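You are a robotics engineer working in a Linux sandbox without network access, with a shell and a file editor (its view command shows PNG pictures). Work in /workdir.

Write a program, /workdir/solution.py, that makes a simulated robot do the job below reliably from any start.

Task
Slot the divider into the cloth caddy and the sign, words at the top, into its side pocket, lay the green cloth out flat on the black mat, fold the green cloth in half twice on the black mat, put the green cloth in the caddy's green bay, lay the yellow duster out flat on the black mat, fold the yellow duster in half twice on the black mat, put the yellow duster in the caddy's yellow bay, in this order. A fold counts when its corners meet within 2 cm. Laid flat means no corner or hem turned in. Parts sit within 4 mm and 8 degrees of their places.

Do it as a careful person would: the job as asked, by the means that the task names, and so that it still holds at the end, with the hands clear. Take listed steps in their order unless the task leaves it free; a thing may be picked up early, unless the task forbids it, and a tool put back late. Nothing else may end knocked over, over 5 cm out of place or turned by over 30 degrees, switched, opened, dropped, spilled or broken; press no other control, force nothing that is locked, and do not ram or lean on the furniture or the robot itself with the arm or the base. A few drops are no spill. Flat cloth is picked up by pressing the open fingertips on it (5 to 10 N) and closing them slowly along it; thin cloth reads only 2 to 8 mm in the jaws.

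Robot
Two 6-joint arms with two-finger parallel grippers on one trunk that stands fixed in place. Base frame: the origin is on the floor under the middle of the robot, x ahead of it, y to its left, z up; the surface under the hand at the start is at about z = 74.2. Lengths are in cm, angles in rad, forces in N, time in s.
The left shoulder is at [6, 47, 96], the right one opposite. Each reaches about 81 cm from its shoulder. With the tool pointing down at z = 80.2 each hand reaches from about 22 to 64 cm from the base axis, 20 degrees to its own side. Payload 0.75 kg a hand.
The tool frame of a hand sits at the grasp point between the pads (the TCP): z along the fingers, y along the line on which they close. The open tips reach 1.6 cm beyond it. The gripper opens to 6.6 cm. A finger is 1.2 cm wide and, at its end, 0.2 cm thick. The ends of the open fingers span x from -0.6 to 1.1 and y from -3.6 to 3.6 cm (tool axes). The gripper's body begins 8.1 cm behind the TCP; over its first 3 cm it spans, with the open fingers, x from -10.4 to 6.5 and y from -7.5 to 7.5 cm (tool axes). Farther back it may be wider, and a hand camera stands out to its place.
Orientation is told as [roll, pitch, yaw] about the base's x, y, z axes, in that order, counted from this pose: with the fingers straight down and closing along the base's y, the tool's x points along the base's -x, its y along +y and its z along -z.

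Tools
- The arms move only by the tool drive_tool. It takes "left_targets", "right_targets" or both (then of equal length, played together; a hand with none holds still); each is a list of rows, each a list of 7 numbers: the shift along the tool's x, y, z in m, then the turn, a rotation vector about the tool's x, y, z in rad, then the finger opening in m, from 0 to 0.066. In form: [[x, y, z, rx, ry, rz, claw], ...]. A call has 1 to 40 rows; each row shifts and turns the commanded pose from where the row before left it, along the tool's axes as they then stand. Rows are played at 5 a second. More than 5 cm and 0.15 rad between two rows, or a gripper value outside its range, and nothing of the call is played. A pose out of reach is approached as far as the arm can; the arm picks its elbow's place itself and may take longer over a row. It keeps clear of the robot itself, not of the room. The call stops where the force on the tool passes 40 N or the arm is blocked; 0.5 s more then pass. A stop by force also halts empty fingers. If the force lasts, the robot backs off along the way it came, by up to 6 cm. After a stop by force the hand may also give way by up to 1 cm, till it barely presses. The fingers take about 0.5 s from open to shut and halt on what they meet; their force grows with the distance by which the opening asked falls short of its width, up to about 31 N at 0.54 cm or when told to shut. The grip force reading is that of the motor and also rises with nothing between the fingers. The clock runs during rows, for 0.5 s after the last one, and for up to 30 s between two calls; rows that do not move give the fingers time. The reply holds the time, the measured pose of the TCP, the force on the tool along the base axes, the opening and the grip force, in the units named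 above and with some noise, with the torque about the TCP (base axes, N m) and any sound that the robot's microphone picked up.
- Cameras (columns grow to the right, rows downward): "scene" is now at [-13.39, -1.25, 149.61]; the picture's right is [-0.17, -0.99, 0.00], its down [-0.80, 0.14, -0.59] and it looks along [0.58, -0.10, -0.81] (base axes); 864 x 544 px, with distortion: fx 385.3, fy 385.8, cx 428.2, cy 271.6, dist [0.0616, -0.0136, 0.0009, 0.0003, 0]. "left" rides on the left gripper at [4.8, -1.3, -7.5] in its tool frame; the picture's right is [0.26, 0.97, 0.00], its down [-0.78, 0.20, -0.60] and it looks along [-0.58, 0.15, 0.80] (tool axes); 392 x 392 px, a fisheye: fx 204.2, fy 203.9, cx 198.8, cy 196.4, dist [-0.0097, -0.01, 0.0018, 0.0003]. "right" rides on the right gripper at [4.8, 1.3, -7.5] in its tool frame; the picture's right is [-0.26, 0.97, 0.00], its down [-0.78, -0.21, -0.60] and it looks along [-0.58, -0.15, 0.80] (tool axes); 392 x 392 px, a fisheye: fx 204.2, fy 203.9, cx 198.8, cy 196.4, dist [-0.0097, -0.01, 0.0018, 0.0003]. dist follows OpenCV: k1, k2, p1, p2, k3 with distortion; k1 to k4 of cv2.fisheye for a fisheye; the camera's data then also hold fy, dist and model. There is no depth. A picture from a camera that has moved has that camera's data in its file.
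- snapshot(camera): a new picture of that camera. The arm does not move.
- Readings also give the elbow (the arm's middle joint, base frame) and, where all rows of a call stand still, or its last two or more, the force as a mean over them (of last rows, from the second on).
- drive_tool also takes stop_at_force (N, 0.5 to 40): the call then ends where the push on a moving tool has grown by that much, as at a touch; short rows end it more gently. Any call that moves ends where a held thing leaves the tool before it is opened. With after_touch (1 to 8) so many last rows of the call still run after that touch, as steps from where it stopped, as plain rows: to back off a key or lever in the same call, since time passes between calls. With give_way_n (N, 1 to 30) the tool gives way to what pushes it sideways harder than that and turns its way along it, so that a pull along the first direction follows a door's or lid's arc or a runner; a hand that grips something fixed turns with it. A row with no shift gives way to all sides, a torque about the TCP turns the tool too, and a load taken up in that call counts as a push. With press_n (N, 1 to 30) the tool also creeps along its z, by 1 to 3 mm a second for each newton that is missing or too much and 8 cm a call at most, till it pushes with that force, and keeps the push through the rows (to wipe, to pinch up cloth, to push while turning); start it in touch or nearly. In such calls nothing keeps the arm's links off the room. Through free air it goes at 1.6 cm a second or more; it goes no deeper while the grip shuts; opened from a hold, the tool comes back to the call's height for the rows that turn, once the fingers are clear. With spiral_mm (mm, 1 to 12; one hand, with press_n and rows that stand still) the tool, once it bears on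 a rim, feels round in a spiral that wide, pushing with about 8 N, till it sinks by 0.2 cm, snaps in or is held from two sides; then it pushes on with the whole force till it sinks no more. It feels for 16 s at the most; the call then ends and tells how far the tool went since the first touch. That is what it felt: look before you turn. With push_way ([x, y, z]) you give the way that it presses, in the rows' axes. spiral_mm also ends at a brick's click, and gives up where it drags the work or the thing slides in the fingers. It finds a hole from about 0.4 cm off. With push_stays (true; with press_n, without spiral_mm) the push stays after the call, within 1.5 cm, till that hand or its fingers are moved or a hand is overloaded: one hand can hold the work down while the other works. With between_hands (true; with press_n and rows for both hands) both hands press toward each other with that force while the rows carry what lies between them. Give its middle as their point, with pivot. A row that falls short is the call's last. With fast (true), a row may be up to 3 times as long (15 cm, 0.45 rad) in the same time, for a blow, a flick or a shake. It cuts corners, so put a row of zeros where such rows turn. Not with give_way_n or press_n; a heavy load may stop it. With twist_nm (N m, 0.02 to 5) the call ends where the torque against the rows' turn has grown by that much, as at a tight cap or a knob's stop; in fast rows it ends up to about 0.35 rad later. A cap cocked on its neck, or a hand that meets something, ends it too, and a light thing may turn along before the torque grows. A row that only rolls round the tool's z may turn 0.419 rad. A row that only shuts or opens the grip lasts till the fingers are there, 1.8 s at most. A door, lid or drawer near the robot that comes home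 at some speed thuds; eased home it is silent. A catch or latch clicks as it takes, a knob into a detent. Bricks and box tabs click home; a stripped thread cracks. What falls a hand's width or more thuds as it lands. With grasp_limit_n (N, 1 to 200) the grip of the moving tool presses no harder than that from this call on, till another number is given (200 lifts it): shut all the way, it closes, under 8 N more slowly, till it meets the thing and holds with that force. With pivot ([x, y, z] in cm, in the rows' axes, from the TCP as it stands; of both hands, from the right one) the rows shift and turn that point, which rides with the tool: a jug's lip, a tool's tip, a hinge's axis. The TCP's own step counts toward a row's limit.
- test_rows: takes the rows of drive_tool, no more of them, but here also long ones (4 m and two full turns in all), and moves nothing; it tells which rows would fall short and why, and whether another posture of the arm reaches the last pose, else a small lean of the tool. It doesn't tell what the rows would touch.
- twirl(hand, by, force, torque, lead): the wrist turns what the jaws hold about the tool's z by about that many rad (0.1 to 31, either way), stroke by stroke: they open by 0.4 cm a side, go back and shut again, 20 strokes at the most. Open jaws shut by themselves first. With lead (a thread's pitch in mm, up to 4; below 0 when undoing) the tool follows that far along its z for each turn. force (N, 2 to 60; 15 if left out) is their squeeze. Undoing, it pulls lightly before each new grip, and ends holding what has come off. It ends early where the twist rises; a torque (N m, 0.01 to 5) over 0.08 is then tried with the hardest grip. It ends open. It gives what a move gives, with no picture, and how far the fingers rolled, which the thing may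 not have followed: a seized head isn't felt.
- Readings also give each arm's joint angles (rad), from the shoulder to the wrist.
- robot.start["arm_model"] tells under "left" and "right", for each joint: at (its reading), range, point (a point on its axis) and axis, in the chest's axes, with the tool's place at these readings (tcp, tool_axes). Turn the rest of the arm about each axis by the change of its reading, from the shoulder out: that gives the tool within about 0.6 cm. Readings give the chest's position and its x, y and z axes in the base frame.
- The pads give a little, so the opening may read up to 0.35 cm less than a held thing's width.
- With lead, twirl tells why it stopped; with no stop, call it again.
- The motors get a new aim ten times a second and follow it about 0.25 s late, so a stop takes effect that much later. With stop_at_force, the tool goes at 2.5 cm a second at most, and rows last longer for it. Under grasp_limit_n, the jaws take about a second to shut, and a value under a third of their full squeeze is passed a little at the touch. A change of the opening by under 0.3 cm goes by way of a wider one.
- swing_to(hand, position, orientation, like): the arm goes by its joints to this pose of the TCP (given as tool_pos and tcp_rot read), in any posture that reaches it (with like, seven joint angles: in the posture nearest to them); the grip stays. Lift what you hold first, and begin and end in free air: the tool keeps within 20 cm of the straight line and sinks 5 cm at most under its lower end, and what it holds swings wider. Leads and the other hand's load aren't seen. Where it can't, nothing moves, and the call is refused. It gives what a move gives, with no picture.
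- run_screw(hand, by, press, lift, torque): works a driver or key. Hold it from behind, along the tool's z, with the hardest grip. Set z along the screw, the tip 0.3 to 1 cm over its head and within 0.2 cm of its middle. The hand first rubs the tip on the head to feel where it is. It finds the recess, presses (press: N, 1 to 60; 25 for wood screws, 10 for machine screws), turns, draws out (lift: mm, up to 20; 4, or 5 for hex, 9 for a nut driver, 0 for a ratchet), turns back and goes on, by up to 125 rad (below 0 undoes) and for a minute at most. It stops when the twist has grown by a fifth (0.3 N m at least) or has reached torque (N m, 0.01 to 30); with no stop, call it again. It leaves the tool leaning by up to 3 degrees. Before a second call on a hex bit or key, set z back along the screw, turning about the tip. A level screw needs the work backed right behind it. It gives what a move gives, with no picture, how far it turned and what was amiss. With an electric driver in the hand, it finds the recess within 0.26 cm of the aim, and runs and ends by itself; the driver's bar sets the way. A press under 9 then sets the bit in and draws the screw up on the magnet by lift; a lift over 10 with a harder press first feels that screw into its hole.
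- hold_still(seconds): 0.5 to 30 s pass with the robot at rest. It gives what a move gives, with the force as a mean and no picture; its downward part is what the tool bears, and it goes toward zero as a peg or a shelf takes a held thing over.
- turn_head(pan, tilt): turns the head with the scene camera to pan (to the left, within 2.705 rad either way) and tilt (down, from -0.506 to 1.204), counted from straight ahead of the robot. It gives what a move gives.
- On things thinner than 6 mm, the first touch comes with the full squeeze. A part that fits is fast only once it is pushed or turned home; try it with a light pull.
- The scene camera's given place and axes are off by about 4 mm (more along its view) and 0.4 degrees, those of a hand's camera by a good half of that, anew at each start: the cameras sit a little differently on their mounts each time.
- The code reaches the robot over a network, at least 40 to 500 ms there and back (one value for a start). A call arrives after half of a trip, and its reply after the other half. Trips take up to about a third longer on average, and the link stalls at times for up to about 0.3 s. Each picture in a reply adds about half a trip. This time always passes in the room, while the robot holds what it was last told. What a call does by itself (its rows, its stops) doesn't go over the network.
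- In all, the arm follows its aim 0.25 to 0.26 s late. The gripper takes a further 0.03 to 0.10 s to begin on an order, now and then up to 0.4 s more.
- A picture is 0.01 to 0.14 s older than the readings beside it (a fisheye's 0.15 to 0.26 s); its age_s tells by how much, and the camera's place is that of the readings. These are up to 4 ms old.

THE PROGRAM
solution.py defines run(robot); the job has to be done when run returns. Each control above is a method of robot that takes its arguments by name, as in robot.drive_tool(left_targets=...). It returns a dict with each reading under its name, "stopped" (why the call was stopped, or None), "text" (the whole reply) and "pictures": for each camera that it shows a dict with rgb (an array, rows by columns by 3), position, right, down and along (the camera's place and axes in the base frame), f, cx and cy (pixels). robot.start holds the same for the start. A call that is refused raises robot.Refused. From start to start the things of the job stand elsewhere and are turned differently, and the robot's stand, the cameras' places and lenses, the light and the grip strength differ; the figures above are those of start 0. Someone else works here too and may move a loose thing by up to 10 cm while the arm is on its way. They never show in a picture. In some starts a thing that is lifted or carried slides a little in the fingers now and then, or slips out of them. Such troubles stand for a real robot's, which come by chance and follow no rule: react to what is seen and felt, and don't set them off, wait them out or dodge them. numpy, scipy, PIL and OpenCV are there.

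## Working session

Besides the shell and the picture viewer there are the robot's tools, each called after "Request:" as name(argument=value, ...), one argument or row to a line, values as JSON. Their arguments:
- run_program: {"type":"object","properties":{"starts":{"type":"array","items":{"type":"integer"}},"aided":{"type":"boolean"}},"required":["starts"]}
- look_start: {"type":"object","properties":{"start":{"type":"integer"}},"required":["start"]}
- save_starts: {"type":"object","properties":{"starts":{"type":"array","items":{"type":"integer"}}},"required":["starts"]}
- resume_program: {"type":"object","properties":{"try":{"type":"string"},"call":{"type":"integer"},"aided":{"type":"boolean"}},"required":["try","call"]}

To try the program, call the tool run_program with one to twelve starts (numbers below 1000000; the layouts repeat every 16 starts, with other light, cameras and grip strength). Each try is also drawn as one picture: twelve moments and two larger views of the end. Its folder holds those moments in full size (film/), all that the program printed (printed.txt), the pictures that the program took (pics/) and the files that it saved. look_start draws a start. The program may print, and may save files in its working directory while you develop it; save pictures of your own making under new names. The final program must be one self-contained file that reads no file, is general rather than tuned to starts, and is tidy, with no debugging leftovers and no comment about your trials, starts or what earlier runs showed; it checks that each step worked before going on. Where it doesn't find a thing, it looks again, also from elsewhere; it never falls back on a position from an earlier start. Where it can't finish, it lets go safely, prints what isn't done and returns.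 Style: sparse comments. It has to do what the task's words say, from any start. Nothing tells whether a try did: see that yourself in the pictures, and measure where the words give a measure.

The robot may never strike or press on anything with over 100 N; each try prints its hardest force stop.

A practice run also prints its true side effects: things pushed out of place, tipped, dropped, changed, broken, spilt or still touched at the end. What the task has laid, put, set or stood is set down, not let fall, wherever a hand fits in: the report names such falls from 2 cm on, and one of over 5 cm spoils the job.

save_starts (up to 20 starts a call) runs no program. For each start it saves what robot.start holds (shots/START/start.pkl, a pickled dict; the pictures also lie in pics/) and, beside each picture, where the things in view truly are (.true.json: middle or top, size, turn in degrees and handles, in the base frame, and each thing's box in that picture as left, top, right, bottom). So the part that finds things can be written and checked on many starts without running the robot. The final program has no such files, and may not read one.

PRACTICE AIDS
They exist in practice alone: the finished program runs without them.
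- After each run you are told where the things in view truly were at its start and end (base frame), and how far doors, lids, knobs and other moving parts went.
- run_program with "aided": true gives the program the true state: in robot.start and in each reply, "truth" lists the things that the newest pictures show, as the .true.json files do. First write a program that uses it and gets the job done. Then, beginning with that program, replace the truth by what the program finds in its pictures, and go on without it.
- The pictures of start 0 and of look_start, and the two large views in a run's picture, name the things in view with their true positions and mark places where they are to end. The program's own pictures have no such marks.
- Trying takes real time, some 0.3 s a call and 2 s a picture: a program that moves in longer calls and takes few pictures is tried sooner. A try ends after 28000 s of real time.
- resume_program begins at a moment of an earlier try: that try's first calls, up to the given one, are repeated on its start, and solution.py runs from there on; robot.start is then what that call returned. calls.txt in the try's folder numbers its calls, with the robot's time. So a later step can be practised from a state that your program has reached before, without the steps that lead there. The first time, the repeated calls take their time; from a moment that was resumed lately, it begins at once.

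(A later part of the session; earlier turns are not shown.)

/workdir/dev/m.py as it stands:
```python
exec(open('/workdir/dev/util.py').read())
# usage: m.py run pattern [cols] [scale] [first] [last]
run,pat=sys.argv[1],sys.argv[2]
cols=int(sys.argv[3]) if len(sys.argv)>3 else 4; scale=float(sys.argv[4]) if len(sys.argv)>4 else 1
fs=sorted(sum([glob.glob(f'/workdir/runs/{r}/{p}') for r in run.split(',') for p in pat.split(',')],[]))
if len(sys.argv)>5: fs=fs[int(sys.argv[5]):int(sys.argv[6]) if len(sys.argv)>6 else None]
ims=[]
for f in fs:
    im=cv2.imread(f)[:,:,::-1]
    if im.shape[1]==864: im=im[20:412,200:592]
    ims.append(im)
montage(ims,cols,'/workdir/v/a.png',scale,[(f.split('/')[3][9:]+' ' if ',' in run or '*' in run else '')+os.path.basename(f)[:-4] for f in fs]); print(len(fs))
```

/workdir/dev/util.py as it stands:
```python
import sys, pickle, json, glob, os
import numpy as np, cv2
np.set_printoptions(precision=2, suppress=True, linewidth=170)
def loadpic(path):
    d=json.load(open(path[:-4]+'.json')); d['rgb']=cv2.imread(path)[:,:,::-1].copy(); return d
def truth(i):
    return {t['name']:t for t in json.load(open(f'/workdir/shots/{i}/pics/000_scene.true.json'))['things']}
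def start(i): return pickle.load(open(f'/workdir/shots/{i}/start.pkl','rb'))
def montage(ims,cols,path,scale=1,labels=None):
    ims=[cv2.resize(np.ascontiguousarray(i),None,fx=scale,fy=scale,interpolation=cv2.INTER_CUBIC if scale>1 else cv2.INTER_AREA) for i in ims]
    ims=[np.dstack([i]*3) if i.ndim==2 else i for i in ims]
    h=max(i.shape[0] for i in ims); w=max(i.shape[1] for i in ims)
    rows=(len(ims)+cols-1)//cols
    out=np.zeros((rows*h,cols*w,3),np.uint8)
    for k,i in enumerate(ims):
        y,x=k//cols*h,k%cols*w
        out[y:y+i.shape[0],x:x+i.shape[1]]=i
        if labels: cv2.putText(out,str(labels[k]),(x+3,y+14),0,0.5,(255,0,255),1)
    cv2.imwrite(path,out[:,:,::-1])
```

```bash
cd /workdir && cat dev/p_t.py; echo ------; cat dev/p_u.py | head -60; for r in $(ls runs | tail -26); do echo $r $(head -1 runs/$r/log.txt | cut -c1-100) $(ls runs/$r | grep '^d.*png' | sed 's/d[0-9]*_[0-9]*_//; s/.png//' | paste -sd' ' | cut -c1-120); done
```

```text
X.d1=1.6; X.g1=5.0; X.n1=14; X.h1=3.5; X.d2=7; X.g2=6.0; X.n2=0; X.z2=0.3; X.ds=(5.5,9); X.h2=2.5; X.cant=0.45; X.bias=0.4; X.hr=1.5; X.pics=1
def zs(f,tag):
    f.world.overview(); f.world.last=None; c=my_corners(f.world,f.colour); a=f.rig.right
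    P('M  ',tag,ROBOT[0].n,'w',a.width,np.round(c[f.order]-f.c0,1).tolist(),'tip',np.round(a.pose.tip-[0,0,74.2],1).tolist()); return c[f.order]
def shot(f,arm,tag):
    v=f.world.view(arm.name); c=v.project(arm.read.tip).astype(int); save('s_'+tag,cv2.resize(v.rgb[max(c[1]-190,0):c[1]+110,c[0]-150:c[0]+150][::-1,::-1],(320,320),interpolation=cv2.INTER_CUBIC))
def head(f,tag):
    v=f.world.overview(); f.world.last=None; c=v.project(np.array([36,-3,78.])).astype(int); save('s_'+tag,cv2.resize(v.rgb[c[1]-80:c[1]+70,c[0]-75:c[0]+75],(320,320),interpolation=cv2.INTER_CUBIC))
def fold_t(self,outline):
    hands,rig=self.hands,self.rig; t=self.thickness; arm=rig.right; length=self.side/2-1.5
    c=my_corners(self.world,self.colour); k=np.argsort(-c[:,1]); self.order=sorted(k[:2],key=lambda i:c[i,2])+sorted(k[2:],key=lambda i:c[i,2]); self.c0=c[self.order]
    corners=self.box(outline); hem=corners[2:].mean(0); along=unit(left_of(corners[3]-corners[2])); along*=np.sign(along[0])
    depth=np.median(outline.between_rims(hem,along),0); line=hem+X.bias*left_of(along)
    first=hands.ridge_pinches(arm,at(line+(depth[1]-X.d1)*along,SURFACE+t),along,16,X.g1,flips=[0])[0]
    hands.reach_for([first],outline,self.colour,True)
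    stopped=hands.nip([first],X.n1); hands.held[arm]=first; hands.check(stopped); zs(self,'nip1')
    base=first.pose.opened(0.0); floor=arm.pose.tip[2]; here=base; h=X.h1
    for n,d in enumerate(X.ds):
        hands.carry({arm:here.raised(h)},8,rest=1); zs(self,'lift'); h=X.h2
        hands.held.clear()
        rig.move({arm:[here.raised(X.hr),here.raised(X.hr,X.g2)]},8,grip_speed=6)
        here=base.shifted(at((X.d1-d)*along,floor+X.z2-base.tip[2]),X.g2)
        rig.move({arm:[here.raised(X.hr),here]},[8,4],rest=1); rig.settle(arm,within=0.12,angle=0.015); shot(self,arm,'tent')
        p=Pinch(arm,here,line,0,along); P('M   miss',here.tip-arm.pose.tip,floor-74.2); stopped=rig.grip({arm:0.0},4,rest=2)
        hands.held[arm]=p; here=here.opened(0.0); zs(self,'nip')
    hands.carry({arm:here.raised(3)},8); shot(self,arm,'nip2')
    way=hands.over_edge(length,self.spreader.near+length+1.0,1.3+2*t); y=-4-(X.ds[-1]-7)
    here=arm.goal
    path=[arm.reaching(np.array([x,y,z]),np.pi/2,0.1,X.cant*c_,0.0) for x,z,c_ in way]
    hands.carry({arm:[here.raised(length+1),path[0]]},12,rest=3); head(self,'hang'); self.c0=self.c0*0+arm.pose.tip; zs(self,'hang')
    hands.carry({arm:path[1:]},10,rest=1); self.c0=self.c0*0+arm.pose.tip; zs(self,'laid')
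    self.release([arm]); self.spine=heading(0.0); record(self,'nip2')
@guarded
def run(robot):
    variant(); f=restore(); TOP[0]=f; h=f.hands; colour=f.colour
    o=h.look(colour,0.15+f.thickness); measure(f,'f1',o)
    fold_t(f,o)
    o=h.look(colour,0.15+2*f.thickness); measure(f,'f2',o); head(f,'end')
------
X.ins=2.0; X.b=2.4; X.c=0.33; X.l=0.55; X.sails=((0.55,0,0.9),(0.55,1,1.2),(0.55,2,1.2),(0.7,2,1.3)); X.side=1; X.go=0; X.d=3.2; X.nl=0.6; X.nc=0.15; X.g=5.0
def zs(f,tag):
    f.world.overview(); f.world.last=None; c=my_corners(f.world,f.colour)
    P('M  ',tag,ROBOT[0].n,'w',[a.width for a in f.rig.arms],np.round(c[f.order]-f.c0,1).tolist(),'tips',[np.round(a.pose.tip-at(f.c0[0],SURFACE),1).tolist() for a in f.rig.arms]); return c[f.order]
def shot(f,arm,tag):
    v=f.world.view(arm.name); c=v.project(arm.read.tip).astype(int); save('s_'+tag,cv2.resize(v.rgb[max(c[1]-110,0):c[1]+110,c[0]-110:c[0]+110][::-1,::-1],(320,320),interpolation=cv2.INTER_CUBIC))
def head(f,tag,at_=(36,0,78.)):
    v=f.world.overview(); f.world.last=None; c=v.project(np.array(at_)).astype(int); save('s_'+tag,cv2.resize(v.rgb[c[1]-60:c[1]+50,c[0]-55:c[0]+55],(320,320),interpolation=cv2.INTER_CUBIC))
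def fold_u(self,outline):
    hands,rig=self.hands,self.rig; th=self.thickness; side=X.side
    c=my_corners(self.world,self.colour); k=np.argsort(-side*c[:,1]); self.order=sorted(k[:2],key=lambda i:c[i,2])+sorted(k[2:],key=lambda i:c[i,2]); self.c0=c[self.order]
    corners=self.box(outline); far=rig.left if side>0 else rig.right; near=rig.other(far)
    end,corner,other=corners[[1,2,0]] if side>0 else corners[[0,3,1]]; P('M   box',corners.tolist(),'true',self.c0.tolist())
    o=unit(end-other); u=left_of(o)*np.sign(left_of(o)@(end-corner))
    rim=outline.rim(end-X.ins*o,-u); opening=X.b+1.6; yaw=angle_of(-o); cant=X.c
    tip=at(rim-u*(X.b-opening/2*np.cos(cant)),SURFACE+opening/2*np.sin(cant)+0.1+0.5*np.sin(X.l))
    pose=tips_at(tip,hand_axes(yaw,X.l,cant_towards(-u,yaw,cant)),opening); P('M   slack',far.slack(pose),'low',(pose@far.body(opening))[48:,2].min()-SURFACE)
    p=Pinch(far,pose,rim,12); hands.reach_for([p],outline,self.colour,False)
    y=pose.axes[:,1]*np.sign(pose.axes[:2,1]@-u)
    closed=p.pose.raised(-0.4).shifted(at(y,-y[2])*opening/2,0.0)
    stopped=rig.move({far:closed},4,grip_speed=2.5,rest=2); shot(self,far,'spine')
    hands.grasped([p],stopped); zs(self,'spine')
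    a=(rim-corner)@u-X.b+0.6; b=X.ins
    def tilted(tip,face,t,grip): return tips_at(tip,hand_axes(face,t@heading(face),t@left_of(heading(face))),grip)
    for k,(al,w,psi) in enumerate(X.sails):
        t=np.cos(al)*u-np.sin(al)*o; m=np.sin(al)*u+np.cos(al)*o
        pp=a*np.sin(al)-b*np.cos(al)+w; q=a*np.cos(al)+b*np.sin(al)
        tip=at(corner+q*t+(pp*np.cos(psi)-w)*m,SURFACE+pp*np.sin(psi)+0.5); face=angle_of(t)
        pose=tilted(tip,face,-0.4*u-0.6*o,0.0)
        hands.carry({far:pose},6,rest=1); rig.settle(far,rounds=1)
        spot=at(corner+X.d*t+(-w+(w+1.2)*np.cos(psi))*m,SURFACE+0.5)
        grip=near.reaching(spot,face+side*0.2,X.nl,0.0,X.g); hov=near.reaching(spot+at(-3*t,3.5),face+side*0.2,X.nl,0.0,X.g)
        P('M   slacks',round(far.slack(pose),1),round(near.slack(grip),1),round(near.slack(hov),1),'gap',round(gap((far,pose),(near,grip)),1),grip.axes[:,2])
        if k==0: hands.hover({near:hov})
        hands.carry({near:hov},8,rest=1)
        zs(self,'s%d'%k); shot(self,near,'h%d'%k); shot(self,far,'f%d'%k)
    if X.go:
        hands.carry({near:grip},5,rest=1); shot(self,near,'in'); zs(self,'in')
        rig.grip({near:0.0},4,rest=2); shot(self,near,'shut'); zs(self,'shut')
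        hands.carry({near:near.goal.raised(5.0,0.0)},6,rest=1); shot(self,near,'up'); zs(self,'up')
@guarded
def run(robot):
    variant(); f=restore(); TOP[0]=f; h=f.hands; colour=f.colour
    o=h.look(colour,0.15+f.thickness); measure(f,'f1',o)
    fold_u(f,o)
050_start84 divider (array([49.98, -5.86, 76.7 ]), 77.8304644664414, array([0., 0., 1.])) held held held held held held look aim look aim look aim look aim aim look aim aim nip1 laid1 look aim aim look aim look
050_start85 divider (array([44.05, -0.97, 76.7 ]), 122.23197286050458, array([0., 0., 1.])) held held held held held held look aim look aim look aim look aim look aim look aim look aim aim look look aim aim look
051_start68 M VARIANT 036_start68 200 slack=-0.5 look aim aim touch nip hang2 half over open up look above
052_start60 M VARIANT 034_start60 329 slack=-0.5 look
053_start68 M VARIANT 036_start68 200 slack=-0.5 anchor=1 c0=0.08 look aim aim touch
054_start68 M VARIANT 036_start68 200 slack=-0.5 b=5.6 c0=0 force=24 inset=1.3 over=0.5 look
055_start60 M VARIANT 034_start60 329 slack=-1 anchor=1 c0=0.0 look aim aim touch nip hang2 half over open up look above
056_start68 M VARIANT 036_start68 200 look s1l s1r s2l s2r s3l s3r s4l s4r upl upr
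057_start60 M VARIANT 034_start60 329 look s1l s1r s2l s2r s3l s3r s4l s4r upl upr
058_start68 M VARIANT 036_start68 200 look s0l s0r s1l s1r s2l s2r s3l s3r upl upr
059_start60 M VARIANT 034_start60 329 look s0l s0r s1l s1r s2l s2r s3l s3r upl upr
060_start68 M VARIANT 036_start68 200 drag=4 look
061_start60 M VARIANT 034_start60 329 drag=7 look aim s_touch s_nip s_drag s_top s_over s_over s_open s_up look s_end
062_start68 M VARIANT 036_start68 200 look aim s_lift1 s_tent s_nip2 s_hang look s_end
063_start60 M VARIANT 034_start60 329 look aim s_lift1 s_tent s_nip2 s_hang look s_end
064_start68 M VARIANT 036_start68 200 look aim s_tent s_tent s_nip2 s_hang look s_end
065_start60 M VARIANT 034_start60 329 g1=4.0 look aim s_tent s_tent s_nip2 s_hang look s_end
066_start68 M VARIANT 036_start68 200 look aim s_spine s_h6 s_h6 s_h8 s_h8 s_h10 s_h10 s_h12 s_h12
067_start68 M VARIANT 036_start68 200 go=1 look aim s_spine s_h0 s_h0 s_h1 s_h1 s_h2 s_h2 s_h3 s_h3 s_in s_shut s_up
068_start60 M VARIANT 034_start60 329 go=0 look aim s_spine s_h0 s_h0 s_h1 s_h1 s_h2 s_h2 s_h3 s_h3
069_start68 M VARIANT 036_start68 200 go=1 look aim s_spine s_h0 s_f0 s_h1 s_f1 s_h2 s_f2 s_h3 s_f3 s_in s_shut s_up
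070_start60 M VARIANT 034_start60 329 go=1 look aim s_spine s_h0 s_f0 s_h1 s_f1 s_h2 s_f2 s_h3 s_f3 s_in s_shut s_up
071_start68 M VARIANT 036_start68 200 look aim aim s_down s_down
072_start60 M VARIANT 034_start60 329 look aim aim s_down s_down s_nip s_nip s_high s_high s_open s_open s_up s_up
073_start68 M VARIANT 036_start68 200 look aim aim s_down s_down
074_start60 M VARIANT 034_start60 329 c=(0.3,0.14) look aim aim s_down s_down
```

```bash
cd /workdir && grep -h '^M \|pinched' runs/061_start60/log.txt runs/071_start68/log.txt runs/072_start60/log.txt runs/051_start68/log.txt runs/055_start60/log.txt | sed 's/  */ /g' | cut -c1-230; python dev/m.py 061_start60,072_start60 'd*_s_*.png' 6 0.9
```

```text
M VARIANT 034_start60 329 drag=7
M y f1 330 t632 WORST 1.9 [-0.3 1.1 0.9] [-0.5 1.8 0.4] box [14.2 28.1] at [-13.2 2.9]
M start 331 w 4.49 [[34.4, 8.9, 0.1], [34.1, 10.0, 1.0], [34.3, -16.2, 0.5], [34.8, -18.0, 0.1]] tip [36.8, -36.1, 18.9]
 pinched right 0.53 at [ 42.08 -17.89] [0.07 0.85 0.26] [-3.6 -6.8 14.1] 648.3
M nip 345 w 0.17 [[34.4, 8.0, 0.1], [34.1, 9.0, 0.9], [34.6, -17.1, 1.3], [34.9, -18.7, 0.1]] tip [42.1, -16.6, 2.6]
M drag 348 w 0.15 [[36.2, 1.9, 0.1], [35.2, 1.7, 0.8], [35.6, -25.2, 2.6], [31.0, -23.4, 0.1]] tip [42.1, -24.0, 6.0]
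M top 351 w 0.14 [[36.2, 1.9, 0.1], [35.2, 1.7, 0.8], [38.9, -5.0, 3.1], [30.2, -13.8, 0.1]] tip [42.3, -7.6, 7.8]
M over 356 w 0.15 [[36.2, 2.0, 0.1], [35.2, 1.7, 0.9], [40.7, -3.2, 0.6], [30.4, -9.6, 0.1]] tip [42.7, -0.5, 1.9]
M open 359 w 2.97 [[36.2, 1.9, 0.1], [35.2, 1.7, 0.9], [40.6, -3.2, 0.6], [30.3, -9.5, 0.1]] tip [42.7, 0.5, 1.9]
M up 362 w 4.52 [[36.2, 1.9, 0.1], [35.2, 1.7, 0.9], [40.6, -3.2, 0.6], [30.3, -9.5, 0.1]] tip [41.6, 0.9, 6.1]
M y f2 364 t666 XY 12.8 3d 12.8 [ 5.9 11.4 0. ] [10.3 6.3 0.5] [ 4.9 11.2 0.8] box [17.6 17.9] at [-12. 4.4]
M VARIANT 036_start68 200
M g f1 201 t326 WORST 0.8 [-0.3 -0.3 0.7] [-0.2 -0.1 0.6] box [15.2 28.1] at [-16. -1.6]
M true [[-0.0, 0.0, 0.3], [-0.3, -0.3, 1.0], [-0.1, 0.6, 0.3], [-0.3, 0.5, 0.9]]
M down 208 w [6.6, 6.53] [[0.0, 0.0, 0.0], [0.1, 0.0, 0.0], [0.0, 0.0, 0.0], [0.0, 0.0, -0.1]] tips [[1.4, -1.7, 0.1], [2.1, 2.0, 0.5]]
 pinched left 0.0 at [32.24 6.29] [-0.2 0.19 -0.06] [-0.9 1.5 11.9] 341.7
 pinched right 0.8 at [ 31.39 -21.84] [-0.55 0.19 0.39] [-1.7 1.9 12. ] 341.7
M VARIANT 034_start60 329
M y f1 330 t632 WORST 1.9 [-0.3 1.1 0.9] [-0.5 1.8 0.4] box [14.2 28.1] at [-13.2 2.9]
M true [[-0.4, -1.1, 0.1], [-0.7, -0.0, 1.0], [-0.3, -0.0, 0.1], [-0.8, 1.8, 0.5]]
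M down 338 w [6.58, 6.57] [[-0.1, 0.2, 0.0], [0.0, -0.1, -0.6], [0.1, 0.3, 0.0], [0.2, 0.4, 0.2]] tips [[2.2, -0.6, 0.3], [2.3, 2.1, 0.1]]
 pinched left 0.25 at [34.77 10. ] [-0.47 -0.98 0.28] [-2. -2. 8.1] 669.1
 pinched right 0.31 at [ 35.08 -18.02] [-0.39 0.85 0.19] [-0.7 4.6 9. ] 669.1
M nip 344 w [0.25, 0.29] [[0.2, -0.3, 3.1], [-0.1, -1.1, 3.7], [0.4, 1.7, 3.5], [1.3, 0.5, 4.1]] tips [[1.3, -1.8, 2.8], [1.6, 3.0, 2.6]]
M high 348 w [0.24, 0.29] [[0.1, 0.0, 12.3], [-0.3, -0.8, 12.9], [0.4, 1.6, 12.9], [1.4, 0.4, 13.4]] tips [[1.2, -1.5, 12.1], [1.7, 2.8, 12.0]]
M back 352 w [0.24, 0.29] [[-1.9, 0.2, 0.8], [-2.2, -0.6, 1.4], [-1.6, 1.4, 1.3], [-0.6, 0.2, 1.9]] tips [[-0.7, -1.3, 0.7], [-0.3, 2.7, 0.4]]
M open 355 w [6.01, 6.02] [[-2.0, -0.1, -0.1], [-1.1, -2.3, -0.8], [-1.9, 0.8, 1.4], [-1.2, -0.2, 1.4]] tips [[0.1, 0.8, 0.2], [0.4, 0.8, 0.2]]
M up 359 w [6.03, 6.03] [[-2.5, 0.0, 0.0], [-2.0, -1.7, -0.7], [-2.1, 0.3, 0.9], [-1.5, -1.0, 1.1]] tips [[0.1, 0.7, 4.4], [0.3, 0.7, 4.3]]
M VARIANT 036_start68 200 slack=-0.5
M g f1 201 t326 WORST 0.8 [-0.3 -0.3 0.7] [-0.2 -0.1 0.6] box [15.2 28.1] at [-16. -1.6]
M options [0, 0] False [ 31.42 -20.89]
M options [2, 2] True [32.22 5.34]
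M start 203 w [4.5, 4.47] [[31.0, -21.4, 0.9], [31.9, 6.0, 1.0], [32.2, 6.3, 0.3], [31.2, -21.3, 0.3]] tips [[43.2, 4.8, 6.5], [30.8, 5.4, 6.0]]
M true bite 3.101738276446347 inset 1.5113169206539985
 pinched right 0.78 at [33.71 5.29] [-0.02 -0.58 0.79] [-1.6 -0.5 18.9] 349.3
 pinched left 1.07 at [43.21 5. ] [-0.45 0.07 -0.04] [-3.2 2.6 11.7] 349.3
M nip 221 w [1.05, 0.68] [[31.4, -19.8, 0.8], [31.5, 4.5, 5.1], [31.7, 4.7, 2.5], [31.5, -19.8, 0.3]] tips [[42.7, 5.2, 2.6], [33.4, 4.3, 3.2]]
M bar 0.0 -0.0 [[5.2, 2.8, 3.1, 4.3, 4.8], [1.1, 3.4, 4.3, 3.2, 1.7]]
M hang 224 w [0.65, 0.65] [[21.7, -5.0, 2.6], [20.6, -6.4, 29.9], [19.6, -6.8, 27.6], [18.0, -4.4, 2.2]] tips [[20.5, 4.9, 28.2], [20.0, -4.9, 28.2]]
M half 228 w [0.62, 0.65] [[30.4, -5.3, 0.5], [45.7, -6.4, 12.8], [45.2, -6.8, 10.3], [29.6, -4.5, 1.5]] tips [[46.2, 4.8, 10.9], [45.6, -4.7, 10.9]]
M over 234 w [0.5, 0.65] [[30.9, -5.5, 0.4], [33.3, -5.1, 4.1], [32.7, -5.5, 1.6], [30.1, -4.8, 1.4]] tips [[33.3, 6.3, 2.2], [33.0, -3.3, 2.2]]
M open 239 w [4.22, 4.25] [[31.7, -5.7, 0.3], [33.3, -5.0, 3.6], [32.9, -5.3, 0.8], [30.8, -5.0, 1.0]] tips [[31.9, 6.4, 1.1], [31.9, -3.2, 1.9]]
M up 242 w [4.17, 4.2] [[31.4, -5.7, 0.4], [31.4, -5.1, 3.8], [32.6, -5.4, 1.4], [30.5, -4.9, 1.3]] tips [[31.4, 6.9, 5.9], [31.3, -3.9, 6.4]]
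M g f2 244 t383 XY 2.2 3d 3.5 [-0.9 0.8 0.9] [1.2 0.3 1. ] [0. 0.6 3.4] box [14.4 15.2] at [-16.1 0.7]
M VARIANT 034_start60 329 slack=-1 anchor=1 c0=0.0
M y f1 330 t632 WORST 1.9 [-0.3 1.1 0.9] [-0.5 1.8 0.4] box [14.2 28.1] at [-13.2 2.9]
M options [0, 2] False [ 35.07 -17.07]
M options [1, 2] True [34.78 9.05]
M start 332 w [4.44, 4.49] [[34.8, -18.0, 0.1], [34.3, -16.2, 0.5], [34.1, 10.0, 1.0], [34.4, 8.9, 0.1]] tips [[45.4, 9.0, 4.6], [33.8, 9.0, 5.2]]
M true bite 2.621064737559687 inset 2.2856481977415712
 pinched right 0.85 at [36.28 9.07] [-0.01 -2.19 0.56] [ 3.4 10.4 12.3] 659.3
 pinched left 0.24 at [45.48 9.17] [-0.1 -1.2 0.14] [-2.1 3.7 18.4] 659.3
M nip 354 w [0.22, 0.85] [[36.4, -17.4, 0.1], [35.7, -15.6, 0.5], [33.8, 7.2, 3.5], [35.0, 7.2, 2.5]] tips [[44.0, 8.9, 0.6], [36.1, 6.5, 3.1]]
M bar 0.0 -0.0 [[5.2, 2.8, 3.1, 4.3, 4.8], [1.0, 3.3, 4.3, 3.0, 1.5]]
M hang 357 w [0.24, 0.78] [[18.4, 8.6, -1.7], [19.0, -8.4, 3.8], [19.5, -7.0, 28.9], [16.4, 9.9, 15.3]] tips [[19.9, 4.5, 27.0], [20.0, -4.8, 28.6]]
M half 361 w [0.24, 0.77] [[25.1, 1.9, 1.6], [29.8, -9.6, 0.9], [45.2, -6.8, 11.4], [42.1, 14.0, 0.3]] tips [[45.1, 4.9, 8.6], [45.8, -4.5, 11.1]]
M over 366 w [0.24, 0.27] [[24.6, 1.5, 2.0], [31.6, -9.3, 0.9], [30.1, -3.4, 2.2], [38.0, 15.3, -0.1]] tips [[30.1, 7.7, 1.5], [30.2, -1.6, 1.6]]
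M open 371 w [4.28, 4.23] [[24.8, 1.7, 1.6], [32.4, -9.6, 0.9], [28.4, -3.3, 0.3], [37.8, 15.5, -0.1]] tips [[28.3, 7.8, 0.6], [28.7, -1.5, 0.9]]
M up 374 w [4.19, 4.21] [[24.7, 1.3, 1.6], [32.2, -9.9, 0.9], [27.4, -3.2, -0.1], [37.8, 15.3, -0.1]] tips [[28.4, 7.4, 5.8], [28.4, -1.9, 5.8]]
M y f2 376 t693 XY 25.8 3d 25.8 [-10.4 -18.5 0. ] [ -5.6 -25.2 1. ] [-13.1 -14. 1.7] box [15.7 24.4] at [-17.1 7.6]
19
```

View /workdir/v/a.png

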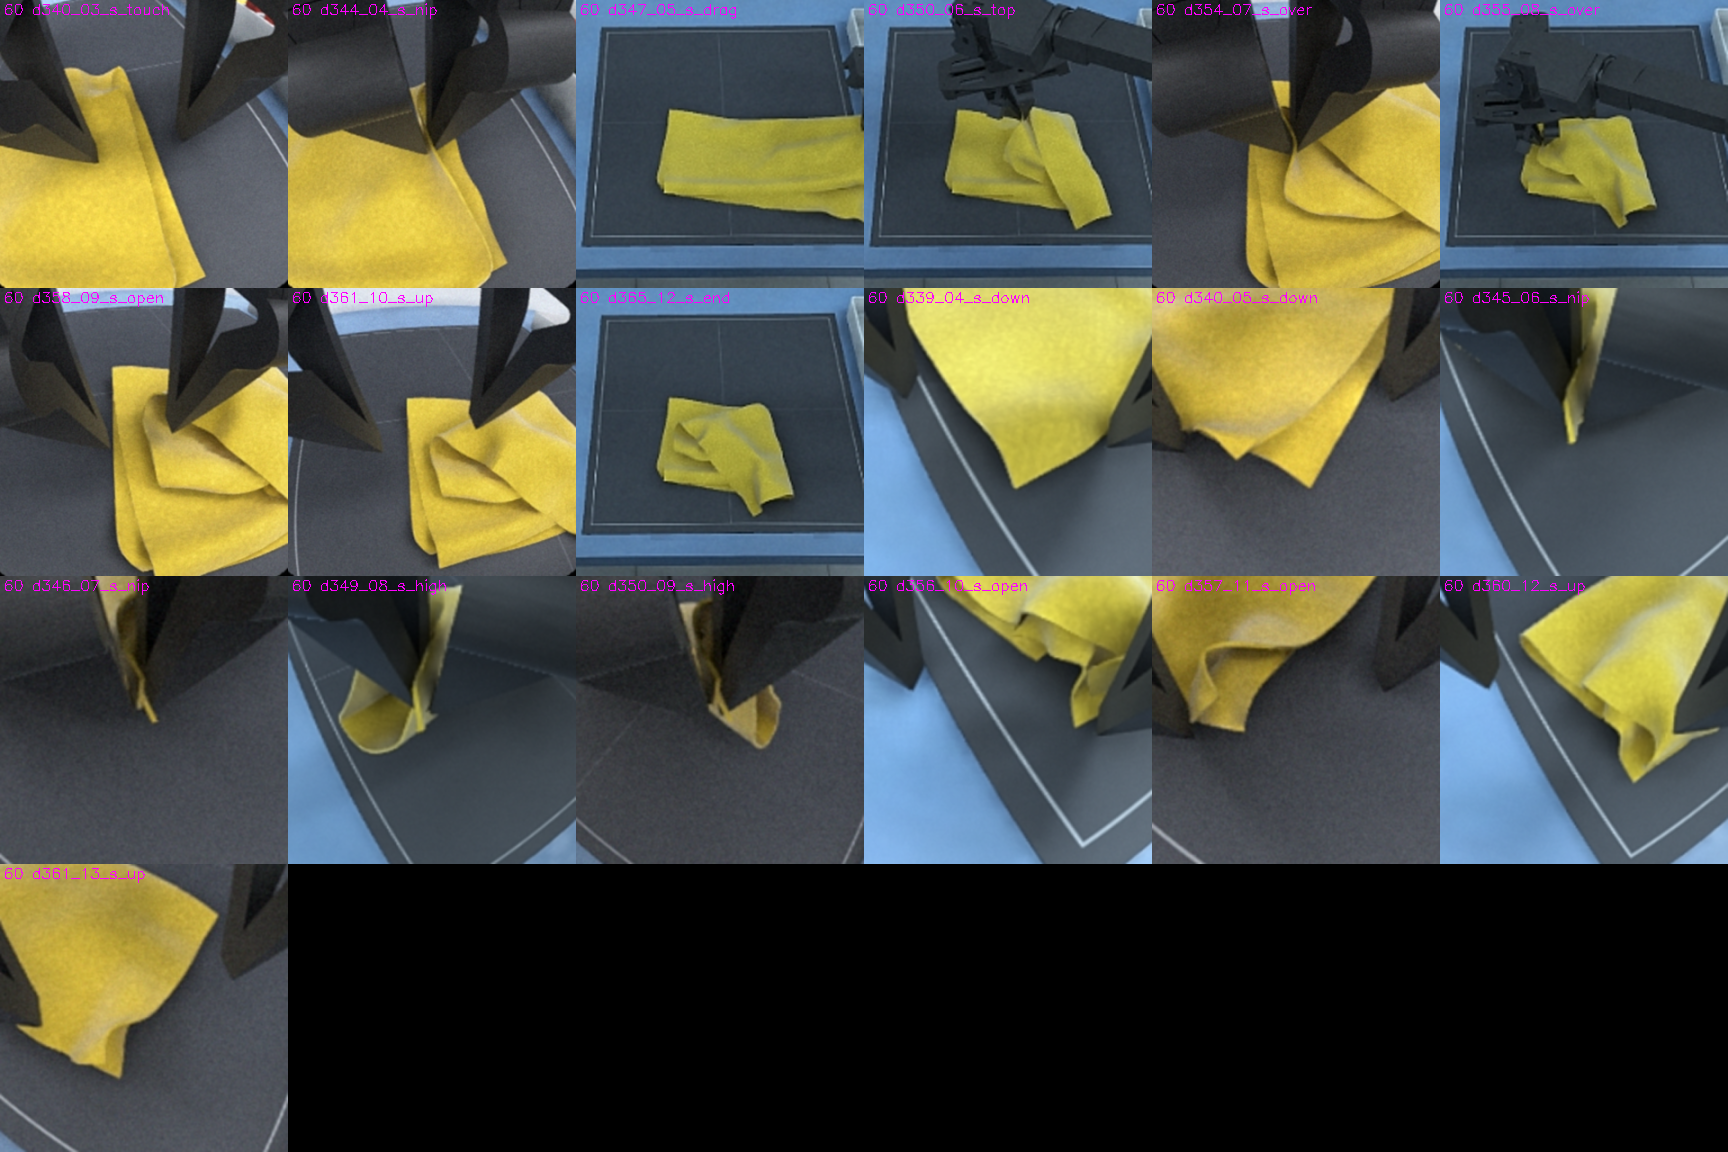

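```bash
cd /workdir && cat > dev/x5.py <<'E'
import json,glob,numpy as np,sys
np.set_printoptions(precision=1,suppress=True,linewidth=200)
for d in sorted(glob.glob('runs/%s_*'%sys.argv[1])):
    try: R=[json.loads(l) for l in open(d+'/rec.jsonl')]
    except Exception: continue
    last=None
    for r in R:
        if r['c'] is None: continue
        c=np.array(r['c'])
        if r['tag']=='f2': last=c; o=np.argsort(c[:,2]); print(d[5:],r['colour'],'f2   ',(c[o]-c[o].mean(0))[:,:2].ravel(),'z',c[o,2]-74.2,'at',c.mean(0)[:2])
        if r['tag'] in('hang3','laid3','stow') and last is not None:
            q=c[o]-c[o].mean(0)
            # spine 2 went from +x to -y
            rel=np.c_[-q[:,1],q[:,0]] if r['tag']!='hang3' else np.c_[q[:,2],q[:,0]]
            print('             ',r['tag'].ljust(5),rel.ravel(),'z',c[o,2]-74.4,'tip',(np.array(r['tips'][1])-c.mean(0)),r['w'][1])
            if r['tag']=='stow': last=None
E
python dev/x5.py 050; python dev/m.py $(ls runs | grep ^050 | paste -sd,) 'd*_above.png' 6 0.9
```

```text
050_start74 g f2    [ 1.1  1.4 -0.6  0.2 -0.7 -1.4  0.1 -0.3] z [0.6 1.1 1.3 3.2] at [32.4  1.6]
050_start74 g f2    [ 1.1  1.4 -0.6  0.2 -0.7 -1.4  0.1 -0.3] z [0.6 1.1 1.3 3.2] at [32.4  1.6]
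050_start74 g f2    [ 1.1  1.4 -0.6  0.2 -0.7 -1.4  0.1 -0.3] z [0.6 1.1 1.3 3.2] at [32.4  1.6]
              hang3 [-0.5  0.9 -1.5  0.2  0.4 -0.8  1.5 -0.5] z [2.2 1.2 3.1 4.2] tip [-2.  -1.3 13. ] 0.76
              laid3 [ 0.7  1.1 -0.9  0.5 -0.  -1.1  0.2 -0.4] z [0.5 1.4 1.4 3.1] tip [ -3.3 -12.4   0.3] 0.76
              stow  [ 0.6  1.  -0.9  0.4 -0.  -1.1  0.3 -0.4] z [0.5 1.4 1.4 3.1] tip [-11.8  -9.6  16.2] 6.6
050_start76 g f2    [ 0.2 -0.2 -0.6 -0.1  1.1  0.9 -0.5 -0.5] z [0.3 0.8 1.6 1.9] at [31.4  1.2]
              hang3 [-0.7  0.2 -0.7 -0.1  2.   1.1 -0.5 -1.2] z [1.  1.  3.7 1.2] tip [-1.7 -0.9 14. ] 0.73
              laid3 [ 0.   0.1 -0.4  0.3  1.   0.8 -0.8 -1.2] z [0.3 1.2 1.8 2. ] tip [ -2.5 -13.2   0.9] 0.76
              stow  [ 0.   0.  -0.4  0.2  1.1  0.9 -0.8 -1.2] z [0.3 1.2 1.8 2. ] tip [-11.  -10.2  16.8] 6.59
050_start77 y f2    [-0.9  1.7  1.1 -1.1 -0.7 -0.5  0.4  0.1] z [0.5 0.6 0.9 0.9] at [32.2 -1.2]
050_start77 y f2    [-0.9  1.7  1.1 -1.1 -0.7 -0.5  0.4  0.1] z [0.5 0.6 0.9 0.9] at [32.2 -1.2]
050_start77 y f2    [-0.9  1.7  1.1 -1.1 -0.7 -0.5  0.4  0.1] z [0.5 0.6 0.9 0.9] at [32.2 -1.2]
050_start77 y f2    [-0.9  1.7  1.1 -1.1 -0.7 -0.5  0.4  0.1] z [0.5 0.6 0.9 0.9] at [32.2 -1.2]
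050_start78 g f2    [ 0.3  0.9  1.7  1.5 -0.9 -0.1 -1.1 -2.2] z [0.8 1.1 1.1 1.4] at [30.6  0.4]
              hang3 [-1.1 -0.3  2.5  2.2 -1.  -0.4 -0.4 -1.3] z [1.  4.6 1.1 1.7] tip [-1.3 -0.5 13.8] 0.72
              laid3 [-0.7 -0.7  2.3  2.4 -0.6 -0.6 -0.9 -1.2] z [0.6 0.3 1.2 1.6] tip [ -3.1 -12.5   1.5] 0.72
              stow  [-0.7 -0.7  2.2  2.5 -0.6 -0.5 -1.  -1.2] z [0.6 0.3 1.2 1.6] tip [-11.5  -9.8  17.3] 6.6
050_start80 g f2    [ 0.4  0.8 -1.8 -1.2  0.5 -0.5  1.   0.8] z [0.3 1.3 1.7 2.3] at [30.9  0.7]
              hang3 [-1.2  1.3 -1.5 -1.1  0.9 -0.2  1.9 -0.1] z [0.4 0.1 2.5 3.5] tip [ 0.3 -4.1 13.8] 0.67
              laid3 [-0.4  0.9 -0.9 -1.4  0.6 -0.4  0.9  0.9] z [0.9 4.1 2.8 3. ] tip [  0.2 -13.4  -0.7] 0.68
              stow  [-0.5  0.9 -0.5 -1.5  0.4 -0.4  0.7  0.9] z [0.6 4.  2.7 2.9] tip [ -8.1 -11.1  15.3] 6.6
050_start82 g f2    [ 0.6 -1.3 -0.8 -0.1 -0.   1.2  0.4  0.1] z [0.3 1.2 1.5 2.5] at [31.1 -1.1]
              hang3 [-1.4  1.6 -1.9  0.1  0.3  0.1  3.1 -1.8] z [4.  3.5 5.7 8.5] tip [ 8.   3.1 10.3] 0.77
              laid3 [ 0.5 -0.4 -1.6 -0.4 -0.3  0.6  1.4  0.3] z [3.8 3.5 2.7 4.5] tip [ 8.8 -9.5 -1.2] 0.77
              stow  [ 0.5 -0.4 -1.6 -0.4 -0.4  0.6  1.4  0.2] z [3.8 3.6 2.7 4.5] tip [ 1.3 -8.4 14.6] 6.61
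050_start83 y f2    [-0.4  0.2  0.6 -0.2 -0.8 -0.1  0.6  0.1] z [0.3 1.  1.6 2. ] at [32.5 -0.6]
050_start83 y f2    [-0.4  0.2  0.6 -0.2 -0.8 -0.1  0.6  0.1] z [0.3 1.  1.6 2. ] at [32.5 -0.6]
050_start83 y f2    [-0.4  0.2  0.6 -0.2 -0.8 -0.1  0.6  0.1] z [0.3 1.  1.6 2. ] at [32.5 -0.6]
050_start83 y f2    [-0.4  0.2  0.6 -0.2 -0.8 -0.1  0.6  0.1] z [0.3 1.  1.6 2. ] at [32.5 -0.6]
050_start84 g f2    [  0.7 -12.6  -0.4  12.3   0.4 -12.1  -0.6  12.4] z [0.3 0.3 0.8 1.5] at [30.5 -4.8]
18
```

View /workdir/v/a.png

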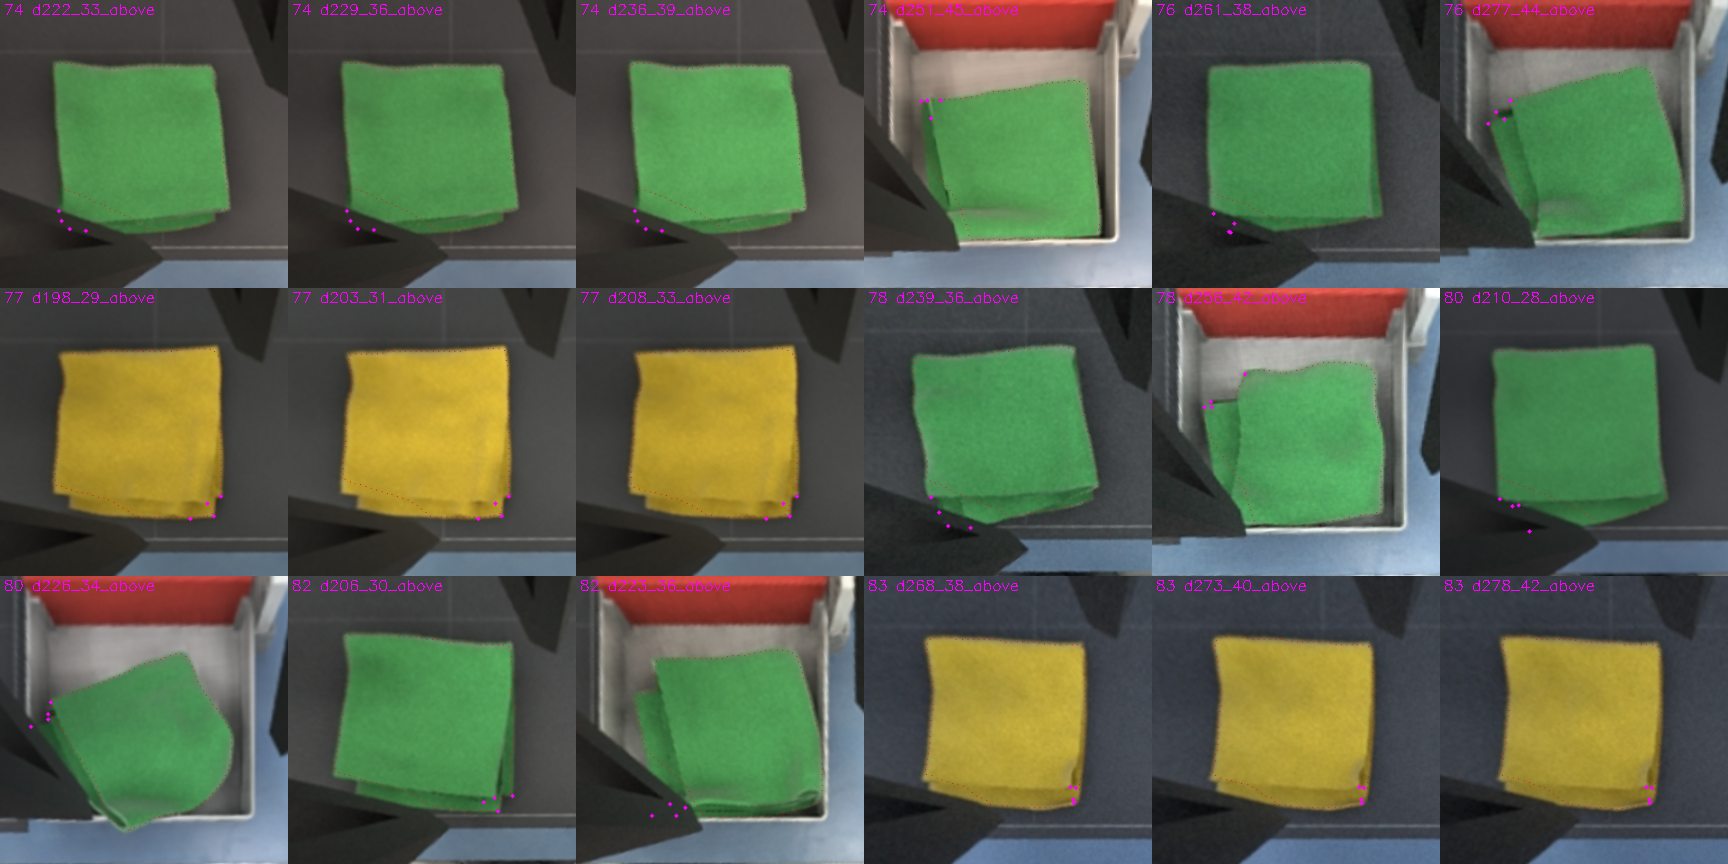

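```bash
cd /workdir && grep -h '^M \|pinched' runs/066_start68/log.txt runs/069_start68/log.txt runs/070_start60/log.txt | sed 's/  */ /g' | cut -c1-200; python dev/m.py 066_start68,070_start60 'd*_s_*.png' 7 0.8; cat dev/t_u.py dev/mock.py | head -80
```

```text
M VARIANT 036_start68 200
M g f1 201 t326 WORST 0.8 [-0.3 -0.3 0.7] [-0.2 -0.1 0.6] box [15.2 28.1] at [-16. -1.6]
M box [[ 46.35 -21.73]
M cant 0.35 [-0.34 -0.11 -0.93]
 pinched right 0.75 at [ 46.14 -19.53] [-1.17 0.01 -0.19] [7.59 2.81 4.84] 339.6
M spine 209 w [4.5, 0.53] [[0.0, 0.0, 0.0], [0.0, 0.0, 0.0], [-0.1, -0.1, 0.0], [0.0, -0.1, 0.0]] tips [[4.3, 29.6, 20.2], [11.1, -26.0, 2.6]]
M h6 217 w [6.6, 0.53] [[-0.3, -0.6, 0.0], [-0.2, -0.6, 0.0], [1.0, -0.9, 0.0], [1.1, -0.9, 0.0]] tips [[2.6, -24.6, 9.9], [11.2, -25.9, 5.3]]
M h8 223 w [6.6, 0.53] [[-0.3, -0.8, 0.0], [-0.2, -0.9, 0.0], [1.2, -1.1, 0.0], [1.3, -1.1, 0.0]] tips [[2.6, -24.6, 9.9], [11.2, -26.0, 5.5]]
M h10 227 w [6.6, 0.53] [[-0.1, -3.6, 0.0], [0.0, -3.7, 0.0], [4.8, -3.6, 0.1], [4.4, -3.6, 0.1]] tips [[2.5, -24.6, 9.9], [11.0, -26.2, 9.8]]
M h12 231 w [6.6, 0.53] [[0.0, -5.2, 0.0], [0.2, -5.2, 0.0], [7.8, -4.3, 0.8], [6.1, -4.6, 1.4]] tips [[2.5, -24.6, 9.9], [11.0, -26.1, 11.8]]
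M VARIANT 036_start68 200 go=1
M g f1 201 t326 WORST 0.8 [-0.3 -0.3 0.7] [-0.2 -0.1 0.6] box [15.2 28.1] at [-16. -1.6]
M box [[46.3510959015949, -21.72983853664852], [45.61509913357239, 5.521096124866373], [32.244372853166745, 6.289181240888256], [31.386572469461406, -21.843360233757444]] true [[32.23892544443671, 6.3
M slack 2.0475617801085293 low 4.2150721110978395
 pinched left 0.42 at [45.62 3.52] [-1.36 -0.27 -0.14] [ 7.85 -4.65 1.47] 336.9
M spine 210 w [0.42, 4.47] [[0.0, 0.1, 0.0], [0.8, 0.3, 0.0], [-0.1, 0.0, 0.0], [-0.1, 0.1, -0.1]] tips [[11.2, -3.0, 3.1], [4.2, -42.2, 19.9]]
M slacks 2.6 0.9 1.2 gap 2.1 [ 0.56 -0.1 -0.82]
M s0 215 w [0.4, 4.97] [[-0.1, 0.1, 0.0], [1.0, 0.4, 0.1], [-0.1, 0.1, 0.0], [-0.1, 0.1, -0.1]] tips [[10.8, -3.1, 3.9], [0.6, 0.5, 4.7]]
M slacks 2.9 0.4 0.6 gap 1.2 [ 0.54 -0.18 -0.83]
M s1 221 w [0.4, 4.97] [[-0.1, 0.1, 0.0], [1.3, 0.3, 0.0], [-0.1, 0.1, 0.0], [-0.1, 0.1, -0.1]] tips [[10.0, -4.6, 5.4], [0.2, -0.4, 4.8]]
M slacks 3.0 0.8 1.1 gap 0.9 [ 0.54 -0.18 -0.83]
M s2 226 w [0.4, 4.97] [[-0.1, 0.1, 0.0], [1.6, 0.2, 0.1], [-0.1, 0.1, 0.0], [-0.1, 0.1, -0.1]] tips [[9.6, -5.2, 6.3], [-0.0, -1.0, 4.2]]
M slacks 3.7 0.3 0.4 gap 0.6 [ 0.47 -0.24 -0.85]
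M s3 232 w [0.4, 4.97] [[-0.1, 0.2, 0.0], [1.8, 0.1, 0.3], [-0.1, 0.1, 0.0], [-0.1, 0.1, -0.1]] tips [[8.0, -6.2, 8.1], [-0.4, -1.1, 4.7]]
M in 237 w [0.4, 4.97] [[0.2, -0.1, 0.0], [2.1, -0.2, 0.1], [-0.1, 0.1, 0.0], [-0.1, 0.1, -0.1]] tips [[8.0, -6.2, 8.2], [1.8, -2.8, 1.3]]
M shut 240 w [0.4, 0.8] [[0.0, -1.1, 0.6], [1.3, -1.7, 0.7], [-0.8, 1.3, 0.0], [-0.9, 1.5, -0.1]] tips [[8.0, -6.2, 8.2], [1.8, -3.0, 1.2]]
M up 243 w [0.4, 0.8] [[0.0, -1.2, 5.1], [1.3, -1.7, 5.2], [-1.0, 2.2, 0.0], [-1.1, 2.4, -0.1]] tips [[8.0, -6.2, 8.2], [1.9, -3.0, 5.7]]
M VARIANT 034_start60 329 go=1
M y f1 330 t632 WORST 1.9 [-0.3 1.1 0.9] [-0.5 1.8 0.4] box [14.2 28.1] at [-13.2 2.9]
M box [[46.705776666768, -17.60808339240901], [47.749903871588145, 9.942551886262546], [34.76546430798156, 9.999967532817703], [35.077334449216764, -18.01554423955372]] true [[34.358595708856576, 8.87
M slack 1.9383100043854178 low 4.2150721110978395
 pinched left 0.22 at [47.82 7.94] [-1.34 -0.17 -0.02] [ 8.01 -4.51 0.12] 643.4
M spine 340 w [0.22, 4.49] [[0.0, 0.0, 0.0], [0.0, 0.0, 0.0], [0.0, 0.0, 0.0], [0.0, 0.0, 0.0]] tips [[11.3, -1.5, 3.6], [2.4, -45.1, 19.0]]
M slacks 2.1 1.0 1.4 gap 3.5 [ 0.61 0.11 -0.79]
M s0 345 w [0.22, 4.98] [[0.3, 0.2, 0.0], [0.3, 0.2, 0.0], [0.0, 0.1, 0.0], [0.0, 0.1, 0.0]] tips [[10.7, -2.6, 3.8], [1.4, 1.6, 3.8]]
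M slacks 2.5 0.9 1.0 gap 1.0 [ 0.54 0.06 -0.84]
M s1 351 w [0.22, 4.98] [[0.3, 0.2, 0.0], [0.3, 0.2, -0.1], [0.0, 0.1, 0.0], [0.0, 0.1, 0.0]] tips [[9.8, -4.0, 5.3], [0.9, 0.6, 3.7]]
M slacks 2.7 1.1 1.1 gap 1.5 [ 0.58 0.04 -0.81]
M s2 357 w [0.22, 4.98] [[0.3, 0.2, 0.0], [0.3, 0.1, -0.3], [0.0, 0.1, 0.0], [0.0, 0.1, 0.0]] tips [[9.5, -4.6, 6.4], [0.4, 0.1, 3.5]]
M slacks 3.5 1.1 1.0 gap 0.6 [ 0.51 0.01 -0.86]
M s3 362 w [0.22, 4.98] [[0.3, 0.1, 0.0], [0.3, 0.1, -0.2], [0.0, 0.1, 0.0], [0.0, 0.1, 0.0]] tips [[7.8, -5.5, 8.0], [0.2, -0.1, 3.6]]
M in 367 w [0.22, 5.04] [[0.4, 0.0, 0.0], [0.4, 0.0, 0.0], [0.0, 0.1, 0.0], [0.0, 0.1, 0.0]] tips [[7.8, -5.5, 8.1], [1.5, -1.4, 1.2]]
M shut 370 w [0.22, 0.22] [[1.3, 0.5, 0.0], [1.4, -0.6, 0.0], [-0.2, 0.4, 0.0], [-0.4, 0.8, 0.0]] tips [[7.8, -5.6, 8.3], [2.7, -2.0, 1.0]]
M up 373 w [0.22, 0.22] [[0.8, 0.4, 0.0], [1.5, -0.8, 3.5], [-0.2, 0.4, 0.0], [-0.5, 1.1, -0.1]] tips [[7.8, -5.6, 8.3], [2.6, -2.4, 4.8]]
21
import pickle,glob,sys
src=''.join(open(f).read() for f in sorted(glob.glob('/workdir/src/[a-g]_*.py')))
exec(src)
np.set_printoptions(precision=2,suppress=True,linewidth=170)
start=pickle.load(open('/workdir/shots/0/start.pkl','rb'))
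L,R=Arm('left',start),Arm('right',start)
def tilted(tip,face,tx,ty,grip=0.0):
    t=np.array([tx,ty]); return tips_at(np.array(tip,float)+[0,0,SURFACE],hand_axes(face,t@heading(face),t@left_of(heading(face))),grip)
if __name__=='__main__':
    print('L far: slack by ty for tx=-0.5')
    for tip in ((42,0,7),(40,-2,7),(42,3,7),(40,1,9)):
        print(tip,[[round(L.slack(tilted(tip,-0.5,tx,ty)),1) for ty in (-0.2,-0.4,-0.6,-0.8)] for tx in (-0.3,-0.5)])
    print('R near')
    for tip in ((32,1,0.5),(32,4,0.5),(32,7,0.5),(34,4,0.5),(34,7,.5)):
        print(tip,[round(R.slack(tilted(tip,-0.4,0.55,ty)),1) for ty in (0,-0.15,-0.3,-0.45)])
exec(open('/workdir/dev/util.py').read())
src=''.join(open(f).read() for f in sorted(glob.glob('/workdir/src/[a-y]_*.py')))
os.makedirs('/tmp/mock',exist_ok=True); os.chdir('/tmp/mock')
exec(src+open('/workdir/dev/dbg.py').read())
def P(*a): print(*a)
class FR: n=0; time=0; truth={}
ROBOT[0]=FR
for k in ('DBG_look','DBG_note','DBG_shot','DBG_aim','DBG_hand','measure'): globals()[k]=lambda *a,**k:None
def load(run):
    f=sorted(glob.glob(f'/workdir/runs/{run}/ck*.pkl'))[0]
    sp,n,tr=_Un(open(f,'rb')).load(); w=sp.world
    w.edge=w.plan.xy[w.table & (np.abs(w.plan.xy[..., 1]) < 15), 0].min(); w.gaze=(0,.9)
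    fit=Fitter(w); w.fitted=list(fit.plates); return w
def fake_play(self,paths,**k):
    h=H[0]; worst={}
    n=max(len(p) for p in paths.values())
    for i in range(n):
        for a,p in paths.items():
            a.aim=a.sent=a.read=p[min(i,len(p)-1)]; a.width=max(a.aim.grip,0.4)
            worst[a.name+' slack']=min(worst.get(a.name+' slack',99),a.slack(a.aim)); worst[a.name+' room']=min(worst.get(a.name+' room',99),h.room(a,a.goal.opened(a.aim.grip)))
            worst[a.name+' z']=min(worst.get(a.name+' z',99),(a.goal@a.body(a.aim.grip))[:,2].min()-SURFACE+1)
        worst['gap']=min(worst.get('gap',99),gap(*((a,a.goal.opened(a.aim.grip)) for a in self.arms))-1.5)
    bad={k:round(v,1) for k,v in worst.items() if v<0.3}
    if bad: print('   BAD',n,bad,[a.goal.tip for a in paths],[s.function for s in __import__('inspect').stack()[2:5]])
    FR.time+=n*.2+.5
Rig.play=fake_play
Hands.locate=lambda *a:np.zeros(6)
H=[None]
def shape(w,c,size,yaw=0,z=0.15):
    return Outline(w.plan,w.plan.fill(rectangle(level(c,0,yaw),size)),SURFACE+z)
```

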